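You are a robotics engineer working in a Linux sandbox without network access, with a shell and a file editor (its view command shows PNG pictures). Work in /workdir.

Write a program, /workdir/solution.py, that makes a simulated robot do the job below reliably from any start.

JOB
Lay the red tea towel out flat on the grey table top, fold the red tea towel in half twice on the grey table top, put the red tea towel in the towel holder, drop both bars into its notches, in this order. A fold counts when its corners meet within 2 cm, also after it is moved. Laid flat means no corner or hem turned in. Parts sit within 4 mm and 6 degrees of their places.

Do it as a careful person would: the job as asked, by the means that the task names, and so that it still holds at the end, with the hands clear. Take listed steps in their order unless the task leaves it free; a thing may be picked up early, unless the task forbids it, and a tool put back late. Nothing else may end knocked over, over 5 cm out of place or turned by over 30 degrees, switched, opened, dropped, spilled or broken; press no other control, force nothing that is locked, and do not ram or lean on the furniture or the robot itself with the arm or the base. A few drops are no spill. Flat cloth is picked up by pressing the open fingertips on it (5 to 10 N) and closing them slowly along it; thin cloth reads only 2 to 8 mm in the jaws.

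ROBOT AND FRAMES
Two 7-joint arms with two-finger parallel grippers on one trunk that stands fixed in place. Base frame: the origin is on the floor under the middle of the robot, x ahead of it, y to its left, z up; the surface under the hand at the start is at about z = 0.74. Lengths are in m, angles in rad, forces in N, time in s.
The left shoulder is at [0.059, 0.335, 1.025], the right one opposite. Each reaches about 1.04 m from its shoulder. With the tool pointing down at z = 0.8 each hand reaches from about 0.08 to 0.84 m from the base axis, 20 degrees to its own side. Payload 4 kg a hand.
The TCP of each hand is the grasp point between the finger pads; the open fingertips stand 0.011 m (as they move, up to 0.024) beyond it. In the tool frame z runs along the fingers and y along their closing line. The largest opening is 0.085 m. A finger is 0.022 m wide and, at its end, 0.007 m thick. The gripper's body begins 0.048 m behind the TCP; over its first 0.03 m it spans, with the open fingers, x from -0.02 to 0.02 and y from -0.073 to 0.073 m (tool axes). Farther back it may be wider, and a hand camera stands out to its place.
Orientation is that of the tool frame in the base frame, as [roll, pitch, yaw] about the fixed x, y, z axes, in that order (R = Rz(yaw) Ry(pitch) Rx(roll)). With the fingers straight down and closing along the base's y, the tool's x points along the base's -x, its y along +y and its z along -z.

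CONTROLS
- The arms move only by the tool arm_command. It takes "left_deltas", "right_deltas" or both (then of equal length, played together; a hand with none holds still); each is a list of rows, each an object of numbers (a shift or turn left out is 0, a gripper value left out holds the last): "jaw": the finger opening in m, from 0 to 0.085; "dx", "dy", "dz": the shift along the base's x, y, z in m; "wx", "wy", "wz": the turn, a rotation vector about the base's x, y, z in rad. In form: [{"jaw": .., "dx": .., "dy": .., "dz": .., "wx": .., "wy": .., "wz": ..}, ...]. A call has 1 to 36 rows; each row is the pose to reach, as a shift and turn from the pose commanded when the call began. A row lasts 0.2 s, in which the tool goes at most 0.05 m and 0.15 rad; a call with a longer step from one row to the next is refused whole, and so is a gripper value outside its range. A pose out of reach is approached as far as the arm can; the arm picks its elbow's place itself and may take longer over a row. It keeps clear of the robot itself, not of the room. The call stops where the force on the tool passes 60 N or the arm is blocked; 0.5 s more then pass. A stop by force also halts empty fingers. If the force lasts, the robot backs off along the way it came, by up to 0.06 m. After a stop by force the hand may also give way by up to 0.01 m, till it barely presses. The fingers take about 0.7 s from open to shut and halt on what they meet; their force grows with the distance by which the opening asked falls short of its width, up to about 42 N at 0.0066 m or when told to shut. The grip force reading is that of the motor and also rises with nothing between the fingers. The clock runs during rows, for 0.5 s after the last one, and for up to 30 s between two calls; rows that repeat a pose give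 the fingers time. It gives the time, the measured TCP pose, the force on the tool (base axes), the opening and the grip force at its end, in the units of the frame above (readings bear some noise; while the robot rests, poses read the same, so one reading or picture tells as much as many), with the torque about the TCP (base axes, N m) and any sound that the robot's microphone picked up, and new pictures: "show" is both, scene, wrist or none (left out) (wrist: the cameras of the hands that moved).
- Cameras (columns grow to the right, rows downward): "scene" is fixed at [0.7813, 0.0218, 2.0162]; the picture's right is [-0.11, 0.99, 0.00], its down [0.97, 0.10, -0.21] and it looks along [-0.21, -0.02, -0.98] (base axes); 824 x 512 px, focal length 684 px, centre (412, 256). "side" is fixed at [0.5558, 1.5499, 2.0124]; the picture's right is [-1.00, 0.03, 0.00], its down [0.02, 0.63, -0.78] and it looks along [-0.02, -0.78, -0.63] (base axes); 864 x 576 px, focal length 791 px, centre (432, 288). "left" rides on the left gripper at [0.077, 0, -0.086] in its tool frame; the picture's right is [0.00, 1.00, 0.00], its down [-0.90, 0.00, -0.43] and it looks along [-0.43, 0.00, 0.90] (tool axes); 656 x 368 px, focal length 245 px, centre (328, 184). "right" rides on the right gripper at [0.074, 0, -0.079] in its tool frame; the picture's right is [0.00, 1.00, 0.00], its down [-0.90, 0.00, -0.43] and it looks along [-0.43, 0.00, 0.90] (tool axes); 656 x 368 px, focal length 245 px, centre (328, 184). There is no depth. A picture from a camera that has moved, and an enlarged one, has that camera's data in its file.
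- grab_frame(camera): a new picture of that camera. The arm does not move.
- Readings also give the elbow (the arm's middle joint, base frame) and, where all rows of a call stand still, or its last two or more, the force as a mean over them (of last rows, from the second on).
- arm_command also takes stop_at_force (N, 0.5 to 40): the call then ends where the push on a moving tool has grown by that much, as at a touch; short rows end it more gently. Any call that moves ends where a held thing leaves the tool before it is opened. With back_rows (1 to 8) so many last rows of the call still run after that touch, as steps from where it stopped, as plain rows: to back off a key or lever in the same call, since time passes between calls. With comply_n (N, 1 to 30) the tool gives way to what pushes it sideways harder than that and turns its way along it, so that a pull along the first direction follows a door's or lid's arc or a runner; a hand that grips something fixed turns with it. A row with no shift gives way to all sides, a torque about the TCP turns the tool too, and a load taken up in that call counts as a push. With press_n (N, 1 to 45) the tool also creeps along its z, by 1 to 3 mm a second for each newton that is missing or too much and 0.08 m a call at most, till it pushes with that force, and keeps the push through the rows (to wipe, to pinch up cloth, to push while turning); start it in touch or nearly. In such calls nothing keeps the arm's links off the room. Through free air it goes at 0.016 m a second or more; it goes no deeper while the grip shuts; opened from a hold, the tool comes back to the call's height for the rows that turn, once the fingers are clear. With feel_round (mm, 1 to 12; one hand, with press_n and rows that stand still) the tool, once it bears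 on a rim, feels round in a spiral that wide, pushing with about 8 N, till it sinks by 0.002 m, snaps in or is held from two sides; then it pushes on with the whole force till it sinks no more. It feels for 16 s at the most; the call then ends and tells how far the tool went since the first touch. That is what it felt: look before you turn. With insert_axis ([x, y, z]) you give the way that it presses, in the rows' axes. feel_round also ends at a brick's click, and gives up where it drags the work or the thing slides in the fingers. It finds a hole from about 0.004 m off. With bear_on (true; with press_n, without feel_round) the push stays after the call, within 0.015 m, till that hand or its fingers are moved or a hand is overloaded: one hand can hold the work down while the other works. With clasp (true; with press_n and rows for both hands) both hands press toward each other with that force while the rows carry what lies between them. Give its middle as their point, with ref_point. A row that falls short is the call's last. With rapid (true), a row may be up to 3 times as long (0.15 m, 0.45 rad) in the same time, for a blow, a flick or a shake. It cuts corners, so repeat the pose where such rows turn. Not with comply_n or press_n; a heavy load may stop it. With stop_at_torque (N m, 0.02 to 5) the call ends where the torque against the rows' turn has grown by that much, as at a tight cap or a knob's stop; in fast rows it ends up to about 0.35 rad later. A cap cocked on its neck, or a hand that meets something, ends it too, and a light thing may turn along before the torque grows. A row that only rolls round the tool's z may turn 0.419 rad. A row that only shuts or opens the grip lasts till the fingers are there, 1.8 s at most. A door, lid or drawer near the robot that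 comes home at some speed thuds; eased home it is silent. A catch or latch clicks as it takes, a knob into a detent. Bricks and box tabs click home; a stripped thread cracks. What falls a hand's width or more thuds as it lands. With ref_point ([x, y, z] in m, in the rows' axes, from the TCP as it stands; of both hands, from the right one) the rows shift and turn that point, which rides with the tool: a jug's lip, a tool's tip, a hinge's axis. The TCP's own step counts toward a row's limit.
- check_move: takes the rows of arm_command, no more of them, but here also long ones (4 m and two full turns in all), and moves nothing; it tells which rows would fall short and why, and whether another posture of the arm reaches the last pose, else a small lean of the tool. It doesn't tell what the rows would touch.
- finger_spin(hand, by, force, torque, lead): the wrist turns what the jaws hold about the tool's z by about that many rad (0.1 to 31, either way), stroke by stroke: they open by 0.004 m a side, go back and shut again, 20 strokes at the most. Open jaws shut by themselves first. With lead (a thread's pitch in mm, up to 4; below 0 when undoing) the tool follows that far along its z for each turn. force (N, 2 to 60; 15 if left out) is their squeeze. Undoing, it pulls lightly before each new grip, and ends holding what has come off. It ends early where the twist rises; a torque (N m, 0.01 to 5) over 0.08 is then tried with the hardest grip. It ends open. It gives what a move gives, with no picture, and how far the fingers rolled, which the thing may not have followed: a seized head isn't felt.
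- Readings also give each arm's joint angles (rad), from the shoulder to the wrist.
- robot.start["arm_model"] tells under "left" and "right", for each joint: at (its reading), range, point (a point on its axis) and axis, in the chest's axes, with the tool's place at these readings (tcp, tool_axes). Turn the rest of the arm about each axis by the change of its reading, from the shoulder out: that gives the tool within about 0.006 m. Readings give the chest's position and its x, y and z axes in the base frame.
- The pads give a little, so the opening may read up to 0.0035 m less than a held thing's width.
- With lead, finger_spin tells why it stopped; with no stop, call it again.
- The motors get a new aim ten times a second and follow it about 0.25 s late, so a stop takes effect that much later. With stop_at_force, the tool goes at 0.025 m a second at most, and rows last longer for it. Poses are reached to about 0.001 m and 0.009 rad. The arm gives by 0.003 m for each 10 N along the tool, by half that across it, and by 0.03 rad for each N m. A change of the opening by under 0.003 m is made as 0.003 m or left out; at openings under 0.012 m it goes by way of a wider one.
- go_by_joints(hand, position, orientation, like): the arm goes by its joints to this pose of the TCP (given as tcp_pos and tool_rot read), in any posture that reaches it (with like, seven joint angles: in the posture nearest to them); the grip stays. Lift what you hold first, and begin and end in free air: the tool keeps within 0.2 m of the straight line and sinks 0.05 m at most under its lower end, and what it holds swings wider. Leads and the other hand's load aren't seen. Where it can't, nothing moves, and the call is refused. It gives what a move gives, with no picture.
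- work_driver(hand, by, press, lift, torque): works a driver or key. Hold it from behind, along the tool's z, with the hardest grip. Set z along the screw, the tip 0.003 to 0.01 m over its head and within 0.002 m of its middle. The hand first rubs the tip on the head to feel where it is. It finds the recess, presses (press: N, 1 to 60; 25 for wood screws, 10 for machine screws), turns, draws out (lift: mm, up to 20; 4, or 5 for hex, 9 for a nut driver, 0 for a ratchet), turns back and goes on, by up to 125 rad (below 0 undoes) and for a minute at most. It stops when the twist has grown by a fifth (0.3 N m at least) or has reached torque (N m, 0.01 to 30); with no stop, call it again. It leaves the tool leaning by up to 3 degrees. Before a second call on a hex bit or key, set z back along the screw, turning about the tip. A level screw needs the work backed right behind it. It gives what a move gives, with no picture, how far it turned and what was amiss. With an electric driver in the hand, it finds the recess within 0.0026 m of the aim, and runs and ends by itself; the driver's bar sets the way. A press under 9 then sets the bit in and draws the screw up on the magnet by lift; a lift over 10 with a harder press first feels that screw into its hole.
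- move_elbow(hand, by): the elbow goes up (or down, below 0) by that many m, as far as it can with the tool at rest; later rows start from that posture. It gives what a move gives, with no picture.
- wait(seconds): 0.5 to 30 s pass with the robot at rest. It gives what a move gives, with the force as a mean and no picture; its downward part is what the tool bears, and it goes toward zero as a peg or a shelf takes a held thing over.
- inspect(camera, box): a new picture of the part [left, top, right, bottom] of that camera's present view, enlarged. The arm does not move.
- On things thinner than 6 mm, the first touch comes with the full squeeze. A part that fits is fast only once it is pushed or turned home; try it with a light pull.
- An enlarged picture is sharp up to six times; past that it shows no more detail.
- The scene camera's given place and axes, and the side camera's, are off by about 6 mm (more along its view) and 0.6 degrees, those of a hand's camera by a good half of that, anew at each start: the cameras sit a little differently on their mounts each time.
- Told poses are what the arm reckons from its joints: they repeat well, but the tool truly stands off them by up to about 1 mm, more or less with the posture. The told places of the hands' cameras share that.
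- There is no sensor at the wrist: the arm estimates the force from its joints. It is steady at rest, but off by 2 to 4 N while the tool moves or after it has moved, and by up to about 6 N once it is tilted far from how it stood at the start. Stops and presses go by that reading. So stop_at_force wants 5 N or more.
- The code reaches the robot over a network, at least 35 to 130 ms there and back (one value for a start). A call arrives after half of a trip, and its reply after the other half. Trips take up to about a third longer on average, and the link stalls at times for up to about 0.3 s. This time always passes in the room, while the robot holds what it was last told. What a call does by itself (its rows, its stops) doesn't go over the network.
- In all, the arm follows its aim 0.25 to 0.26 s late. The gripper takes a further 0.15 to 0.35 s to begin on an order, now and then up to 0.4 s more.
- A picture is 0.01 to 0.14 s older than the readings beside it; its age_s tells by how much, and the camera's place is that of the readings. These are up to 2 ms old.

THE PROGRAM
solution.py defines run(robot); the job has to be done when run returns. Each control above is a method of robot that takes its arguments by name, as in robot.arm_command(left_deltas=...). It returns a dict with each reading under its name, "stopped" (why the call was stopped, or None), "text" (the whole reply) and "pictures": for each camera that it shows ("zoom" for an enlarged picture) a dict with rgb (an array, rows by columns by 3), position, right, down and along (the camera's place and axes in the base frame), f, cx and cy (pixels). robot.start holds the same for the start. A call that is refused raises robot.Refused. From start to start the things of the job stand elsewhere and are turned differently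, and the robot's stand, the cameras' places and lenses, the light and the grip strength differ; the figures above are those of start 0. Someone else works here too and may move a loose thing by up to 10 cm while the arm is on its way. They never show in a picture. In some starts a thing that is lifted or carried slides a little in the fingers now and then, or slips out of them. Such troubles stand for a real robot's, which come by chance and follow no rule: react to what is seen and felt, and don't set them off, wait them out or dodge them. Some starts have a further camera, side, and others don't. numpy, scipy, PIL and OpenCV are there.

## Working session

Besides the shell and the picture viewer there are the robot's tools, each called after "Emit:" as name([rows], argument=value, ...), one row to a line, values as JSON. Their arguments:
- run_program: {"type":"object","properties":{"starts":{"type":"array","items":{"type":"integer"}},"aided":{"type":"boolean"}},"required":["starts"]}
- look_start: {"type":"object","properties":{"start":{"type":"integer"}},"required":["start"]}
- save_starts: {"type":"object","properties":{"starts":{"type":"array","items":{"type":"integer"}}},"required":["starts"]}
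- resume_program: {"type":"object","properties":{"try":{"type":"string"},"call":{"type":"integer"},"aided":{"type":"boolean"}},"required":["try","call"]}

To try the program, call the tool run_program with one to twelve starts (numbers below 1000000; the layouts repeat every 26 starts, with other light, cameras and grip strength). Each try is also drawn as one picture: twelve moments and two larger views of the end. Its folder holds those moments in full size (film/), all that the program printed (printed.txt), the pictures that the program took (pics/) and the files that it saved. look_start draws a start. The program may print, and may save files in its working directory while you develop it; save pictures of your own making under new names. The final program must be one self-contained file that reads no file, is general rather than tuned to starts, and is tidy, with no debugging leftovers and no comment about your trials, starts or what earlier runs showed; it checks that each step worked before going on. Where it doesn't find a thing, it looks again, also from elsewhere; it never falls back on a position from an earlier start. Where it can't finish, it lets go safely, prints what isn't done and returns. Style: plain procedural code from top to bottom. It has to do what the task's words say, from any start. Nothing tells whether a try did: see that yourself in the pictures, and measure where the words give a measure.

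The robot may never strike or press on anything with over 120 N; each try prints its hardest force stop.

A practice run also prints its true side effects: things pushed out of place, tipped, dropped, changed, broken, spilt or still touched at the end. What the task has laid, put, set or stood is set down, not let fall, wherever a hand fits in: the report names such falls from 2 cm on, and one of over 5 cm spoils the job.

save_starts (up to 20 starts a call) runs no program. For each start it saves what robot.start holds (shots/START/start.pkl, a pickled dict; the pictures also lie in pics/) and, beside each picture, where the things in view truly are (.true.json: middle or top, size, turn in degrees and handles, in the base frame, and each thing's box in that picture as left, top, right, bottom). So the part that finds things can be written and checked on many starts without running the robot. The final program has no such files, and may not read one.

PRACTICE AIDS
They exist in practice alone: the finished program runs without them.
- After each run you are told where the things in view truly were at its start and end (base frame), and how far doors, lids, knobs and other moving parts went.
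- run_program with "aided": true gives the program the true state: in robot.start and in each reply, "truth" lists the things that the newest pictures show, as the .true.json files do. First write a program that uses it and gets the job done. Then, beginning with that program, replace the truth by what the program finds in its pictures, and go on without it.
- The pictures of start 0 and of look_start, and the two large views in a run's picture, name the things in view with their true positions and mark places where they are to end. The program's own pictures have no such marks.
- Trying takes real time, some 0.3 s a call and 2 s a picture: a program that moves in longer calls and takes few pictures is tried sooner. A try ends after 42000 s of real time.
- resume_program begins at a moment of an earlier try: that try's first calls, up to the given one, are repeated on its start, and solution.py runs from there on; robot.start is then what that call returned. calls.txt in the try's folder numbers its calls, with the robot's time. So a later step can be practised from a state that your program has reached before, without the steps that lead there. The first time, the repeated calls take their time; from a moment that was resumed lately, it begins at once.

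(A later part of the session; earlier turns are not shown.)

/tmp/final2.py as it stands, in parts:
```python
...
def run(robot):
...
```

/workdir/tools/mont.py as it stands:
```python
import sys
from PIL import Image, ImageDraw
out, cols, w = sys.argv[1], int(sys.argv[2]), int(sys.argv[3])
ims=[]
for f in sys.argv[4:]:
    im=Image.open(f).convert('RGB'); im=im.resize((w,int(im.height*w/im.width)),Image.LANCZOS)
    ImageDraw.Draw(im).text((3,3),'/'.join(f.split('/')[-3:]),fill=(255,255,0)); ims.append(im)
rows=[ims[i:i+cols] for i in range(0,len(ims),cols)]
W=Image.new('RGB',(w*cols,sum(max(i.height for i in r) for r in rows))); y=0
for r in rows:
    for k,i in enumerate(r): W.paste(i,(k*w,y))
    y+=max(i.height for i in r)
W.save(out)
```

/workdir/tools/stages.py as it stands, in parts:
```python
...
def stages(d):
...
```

```bash
cd /workdir; ls keep084/084_start20 keep084/084_start20/pics | head -30; f(){ printf "keep084/084_start%s/pics/%03d_%s.png " $1 $2 $3; }; 
python3 tools/mont.py /tmp/lev_bad.png 4 480 $(for p in 20:153 20:299 21:152 25:135 25:275 25:373 67:120 67:476; do s=${p%:*}; n=${p#*:}; ls keep084/084_start$s/pics/$(printf %03d $n)_*.png keep084/084_start$s/pics/$(printf %03d $((n+1)))_*.png 2>/dev/null | head -2; done); cat tools/stages.py; sed -n 995,1010p solution.py; sed -n 1135,1162p solution.py
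```

```text
keep084/084_start20:
calls.txt
film
film.png
pics
printed.txt
solution.py

keep084/084_start20/pics:
000_left.json
000_left.png
000_right.json
000_right.png
000_scene.json
000_scene.png
000_side.json
000_side.png
002_left.json
002_left.png
002_right.json
002_right.png
004_left.json
004_left.png
004_right.json
004_right.png
005_right.json
005_right.png
006_left.json
006_left.png
006_right.json
import glob,json,sys,numpy as np
def stages(d):
    P={}
    for f in sorted(glob.glob(d+'/pics/*.json')):
        n,c=f.split('/')[-1][:-5].split('_'); P.setdefault(int(n),{})[c]=(f[:-4]+'png',json.load(open(f)))
    N=sorted(P); out=[]
    for i,n in enumerate(N):
        p=P[n]
        if n and 'left' in p and 'right' in p and p['right'][1]['along'][1]>0.05 and p['left'][1]['along'][1]<-0.25 and p['left'][1]['position'][2]<1.03 and p['right'][1]['position'][2]<1.02 and 'left' not in P[N[min(i+1,len(N)-1)]]:
            out.append((n,p,[P[m] for m in N[i+1:i+6]],[P[m] for m in N[i-4:i]]))
    return out
if __name__=='__main__':
    for d in sorted(glob.glob('keep084/*')): print(d,[s[0] for s in stages(d)])
    return {"tip": at([S["table"]["front"] + 0.02, y], 0.25), "lean": (0.0, 0.0), "yaw": math.pi}


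def draw_in(span, length, end, low=0.01, y=None):
    """Lets the held cloth hang beyond the table's near edge and draws it in over that edge, until the hands are at x = end."""
    near = S["table"]["near"]
    course = ((near - 0.04, length + 0.04), (near - 0.04, max(0.08, length - 0.13)), (near + 0.04, 0.065),
              (min(near + 0.13, end - 0.03), max(low, 0.028)), (end - 0.01, max(low, 0.016)), (end, low))
    legs = [pair(x, z, span, y, lean=(0.0, 0.0)) for x, z in course]
    move(together(*legs[:2]), speed=0.2)
    check_hold(*HANDS)
    move(together(*legs[2:]), speed=0.17)
    check_hold(*HANDS)


def free_end(pic, held):
def hem_corners(view, side):
    """The corners of the near (side -1) or far (side 1) long hem, by hand; None if no such hem lies about along y."""
    ends = {h: corner_toward(view, np.array([side, SIDE[h]])) for h in HANDS}
    if all(ends.values()):
        left, right = (ends[h]["point"] for h in HANDS)
        straight = all(off_outline(view, p) < 0.045 for p in np.linspace(left, right, 12))
        if straight and unit(left - right)[1] > 0.75 and LONG - 0.06 < norm(left - right) < LONG + 0.025:
            return ends
    return None


def lay_from_hem(ends, deeper):
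    """Takes the near hem by its corners, lets the towel hang from it, and draws it in over the table's edge."""
    way = unit(ends["left"]["point"] - ends["right"]["point"])
    yaws = {h: side_yaw(h) + heading(way) - math.pi / 2 for h in HANDS}
    ends = close_look({h: (ends[h], yaws[h]) for h in HANDS}, corner_again)
    pinch({h: (ends[h]["point"] - SIDE[h] * 0.014 * way, -across(way), 0.033 + deeper, yaws[h]) for h in HANDS})
    if not lifts(HANDS):
        return False
    span = norm(S["left"]["tip"] - S["right"]["tip"])
    move({h: {**goal, "yaw": side_yaw(h)}
          for h, goal in pair(S["table"]["near"] + 0.08, SHORT + 0.04, span - 0.004, lean=(0.0, 0.0)).items()})
    check_hold(*HANDS)
    draw_in(span - 0.002, SHORT, S["table"]["front"] + SHORT - 0.02, 0.008)
    move({h: [{"jaw": 0.04, "tip": S[h]["tip"] + [0.018, 0.0, 0.0]}, {}, {}, {}, {"tip": S[h]["tip"] + [0.055, 0.0, 0.0]}]
          for h in HANDS}, speed=0.08)
    let_go()
    return True
```

View /tmp/lev_bad.png

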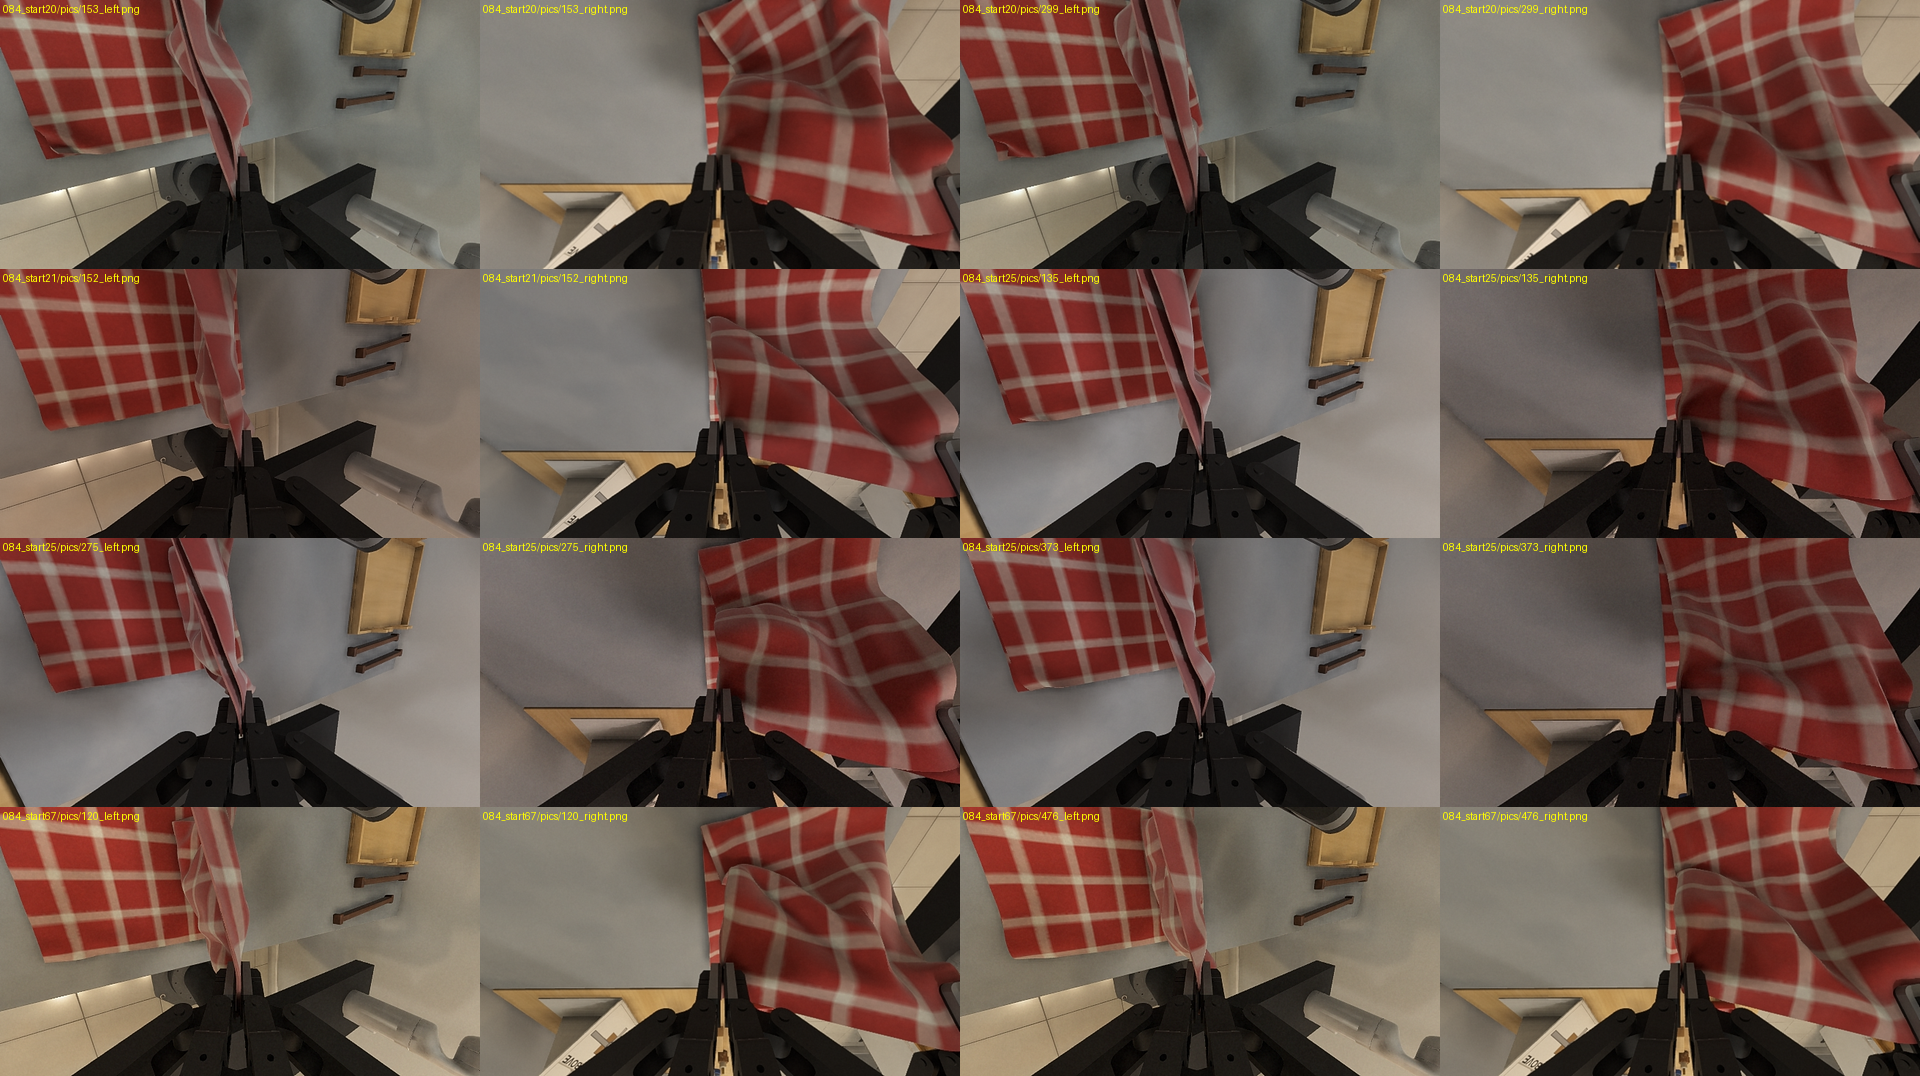

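```bash
cd /workdir; python3 tools/mont.py /tmp/lev_ok.png 4 480 $(for p in 20:392 21:256 22:133 23:120 24:127 53:110 57:176 60:116; do s=${p%:*}; n=${p#*:}; ls keep084/084_start$s/pics/$(printf %03d $n)_*.png | head -2; done); for s in 20 21 25 67 70; do echo == $s; cat keep084/084_start$s/printed.txt | cut -c1-160; done
```

```text
== 20
A lift ended early at 202 s: stopped in row 4 (left hand): the held thing left the tool
The towel is begun again at 337 s: the corners of the second fold do not meet
The towel is begun again at 690 s: the corners of the second fold do not meet
The towel lies folded in the holder, and both bars sit in their notches.
== 21
The towel is begun again at 341 s: the corners of the second fold do not meet
A lift ended early at 366 s: stopped in row 3 (left hand): the held thing left the tool
The towel lies folded in the holder, and both bars sit in their notches.
== 25
The towel is begun again at 320 s: the corners of the second fold do not meet
The towel is begun again at 658 s: the corners of the second fold do not meet
A lift ended early at 795 s: stopped in row 4 (right hand): the held thing left the tool
The towel is begun again at 927 s: the layers of the second fold do not lie on each other
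A lift ended early at 1075 s: stopped in row 4 (right hand): the held thing left the tool
A lift ended early at 1187 s: stopped in row 4 (left hand): the held thing left the tool
A lift ended early at 1228 s: stopped in row 4 (left hand): the held thing left the tool
Not done: laying, folding and stowing the towel; dropping the bars into their notches (the towel does not lie flat).
== 67
The towel is begun again at 260 s: the corners of the second fold do not meet
Laying the towel flat goes on at 288 s: stopped in row 15 (left hand): the held thing left the tool
Laying the towel flat goes on at 387 s: the towel does not open
Laying the towel flat goes on at 424 s: the towel's top layer cannot be pinched
Laying the towel flat goes on at 521 s: the towel does not open
The towel is begun again at 826 s: the corners of the first fold do not meet
A lift ended early at 965 s: stopped in row 4 (right hand): the held thing left the tool
The towel is begun again at 1135 s: the corners of the second fold do not meet
Laying the towel flat goes on at 1252 s: the towel does not open
Not done: laying, folding and stowing the towel; dropping the bars into their notches (the towel does not lie flat).
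== 70
A lift ended early at 375 s: stopped in row 4 (right hand): the held thing left the tool
A lift ended early at 386 s: stopped in row 4 (right hand): the held thing left the tool
A lift ended early at 398 s: stopped in row 4 (right hand): the held thing left the tool
The towel is begun again at 402 s: the doubled towel is not firmly held
A lift ended early at 542 s: stopped in row 4 (right hand): the held thing left the tool
A lift ended early at 559 s: stopped in row 4 (right hand): the held thing left the tool
Laying the towel flat goes on at 596 s: the towel's free end is not seen
A lift ended early at 903 s: stopped in row 4 (right hand): the held thing left the tool
A lift ended early at 1032 s: stopped in row 4 (right hand): the held thing left the tool
A lift ended early at 1043 s: stopped in row 4 (right hand): the held thing left the tool
A lift ended early at 1056 s: stopped in row 4 (right hand): the held thing left the tool
The towel is begun again at 1060 s: the doubled towel is not firmly held
Not done: laying, folding and stowing the towel; dropping the bars into their notches (the towel does not lie flat).
```

View /tmp/lev_ok.png

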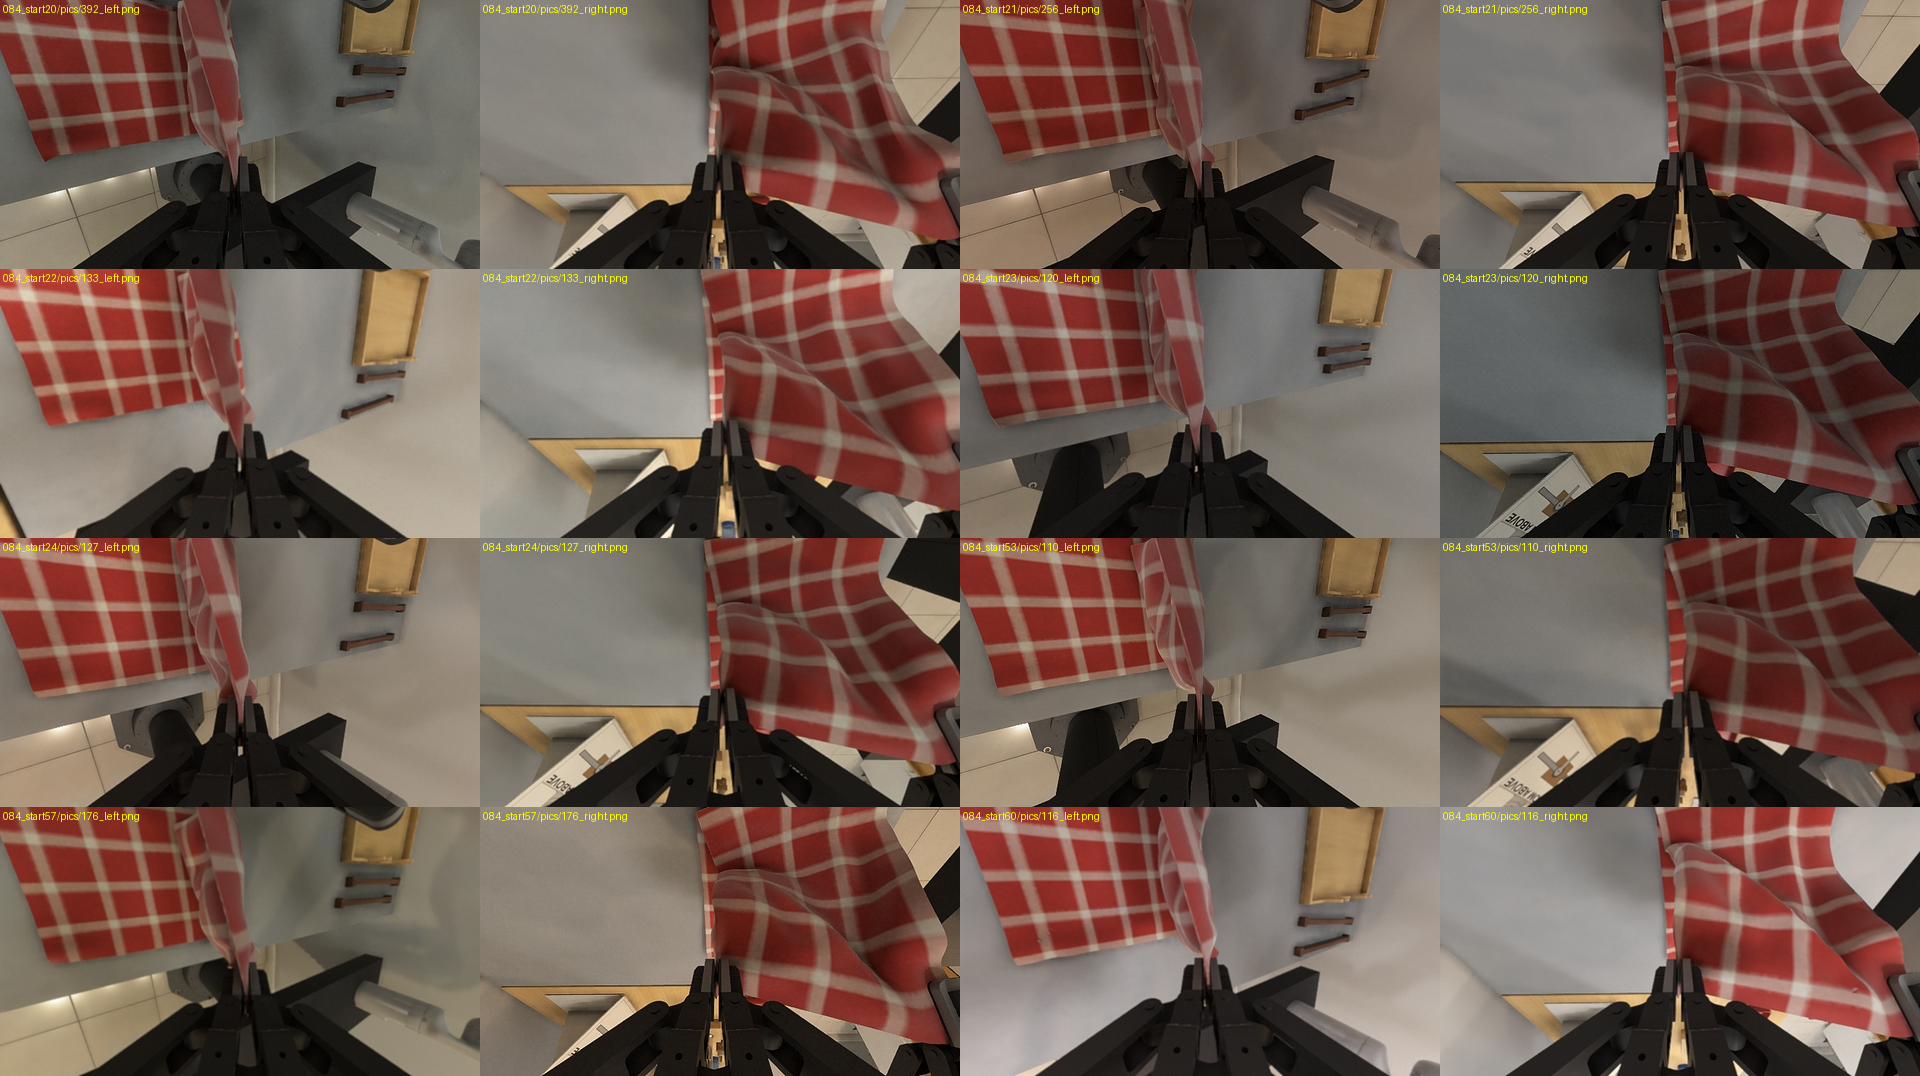

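```bash
cd /workdir; head -5 keep084/084_start20/calls.txt | cut -c1-400; wc -l keep084/084_start20/calls.txt; sed -n 140,160p keep084/084_start20/calls.txt | cut -c1-260
```

```text
1 2.7 s go_by_joints
2 6.1 s arm_command
3 7.5 s arm_command
4 10.8 s arm_command
5 14.8 s arm_command
397 keep084/084_start20/calls.txt
140 386.0 s arm_command
141 388.5 s arm_command
142 392.0 s arm_command
143 392.1 s grab_frame
144 392.3 s grab_frame
145 393.6 s arm_command
146 396.4 s arm_command
147 399.6 s arm_command
148 401.5 s arm_command
149 403.1 s arm_command
150 406.4 s arm_command
151 407.9 s arm_command
152 411.4 s arm_command
153 413.8 s arm_command
154 416.4 s arm_command
155 421.3 s arm_command
156 423.9 s arm_command
157 427.1 s arm_command
158 429.6 s arm_command
159 431.3 s arm_command
160 435.0 s arm_command
```

```bash
cd /workdir; cat > /tmp/st.py <<'E'
import sys; sys.path.insert(0,'tools')
from stages import stages
import glob,subprocess
bad={20:[153,299],21:[152],25:[135,275,373],67:[120,476]}
fs=[]
for s,ns in bad.items():
    for n,p,after,before in stages('keep084/084_start%d'%s):
        if n in ns:
            print(s,n,[[v[0].split('/')[-1] for v in a.values()] for a in before],[[v[0].split('/')[-1] for v in a.values()] for a in after])
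            fs.append([a['right'][0] for a in before if 'right' in a][-1])
            fs.append([a['right'][0] for a in after if 'right' in a][1])
subprocess.run(['python3','tools/mont.py','/tmp/st_bad.png','4','480']+fs)
E
python3 /tmp/st.py
```

```text
20 153 [['131_left.png', '131_right.png'], ['140_left.png', '140_right.png'], ['141_left.png', '141_right.png'], ['143_left.png', '143_right.png']] [['157_right.png'], ['158_zoom.png'], ['159_right.png'], ['161_left.png', '161_right.png'], ['169_left.png', '169_right.png']]
20 299 [['278_left.png', '278_right.png'], ['287_left.png', '287_right.png'], ['288_left.png', '288_right.png'], ['289_left.png', '289_right.png']] [['302_right.png'], ['303_zoom.png'], ['304_right.png'], ['307_left.png', '307_right.png'], ['315_left.png', '315_right.png']]
21 152 [['130_left.png', '130_right.png'], ['139_left.png', '139_right.png'], ['140_left.png', '140_right.png'], ['142_left.png', '142_right.png']] [['155_right.png'], ['157_zoom.png'], ['158_right.png'], ['161_left.png', '161_right.png'], ['175_left.png', '175_right.png']]
25 135 [['110_left.png', '110_right.png'], ['120_left.png', '120_right.png'], ['121_left.png', '121_right.png'], ['122_left.png', '122_right.png']] [['139_right.png'], ['140_zoom.png'], ['141_right.png'], ['149_right.png'], ['151_right.png']]
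25 275 [['252_left.png', '252_right.png'], ['262_left.png', '262_right.png'], ['263_left.png', '263_right.png'], ['264_left.png', '264_right.png']] [['278_right.png'], ['279_zoom.png'], ['280_right.png'], ['284_left.png', '284_right.png'], ['291_left.png', '291_right.png']]
25 373 [['351_left.png', '351_right.png'], ['360_left.png', '360_right.png'], ['361_left.png', '361_right.png'], ['362_left.png', '362_right.png']] [['376_right.png'], ['377_zoom.png'], ['378_right.png'], ['386_right.png'], ['388_right.png']]
67 120 [['095_left.png', '095_right.png'], ['107_left.png', '107_right.png'], ['108_left.png', '108_right.png'], ['109_left.png', '109_right.png']] [['123_right.png'], ['125_zoom.png'], ['126_right.png'], ['129_left.png', '129_right.png'], ['139_left.png', '139_right.png']]
67 476 [['456_left.png', '456_right.png'], ['464_left.png', '464_right.png'], ['465_left.png', '465_right.png'], ['466_left.png', '466_right.png']] [['479_right.png'], ['480_zoom.png'], ['481_right.png'], ['483_left.png', '483_right.png'], ['490_left.png', '490_right.png']]
```

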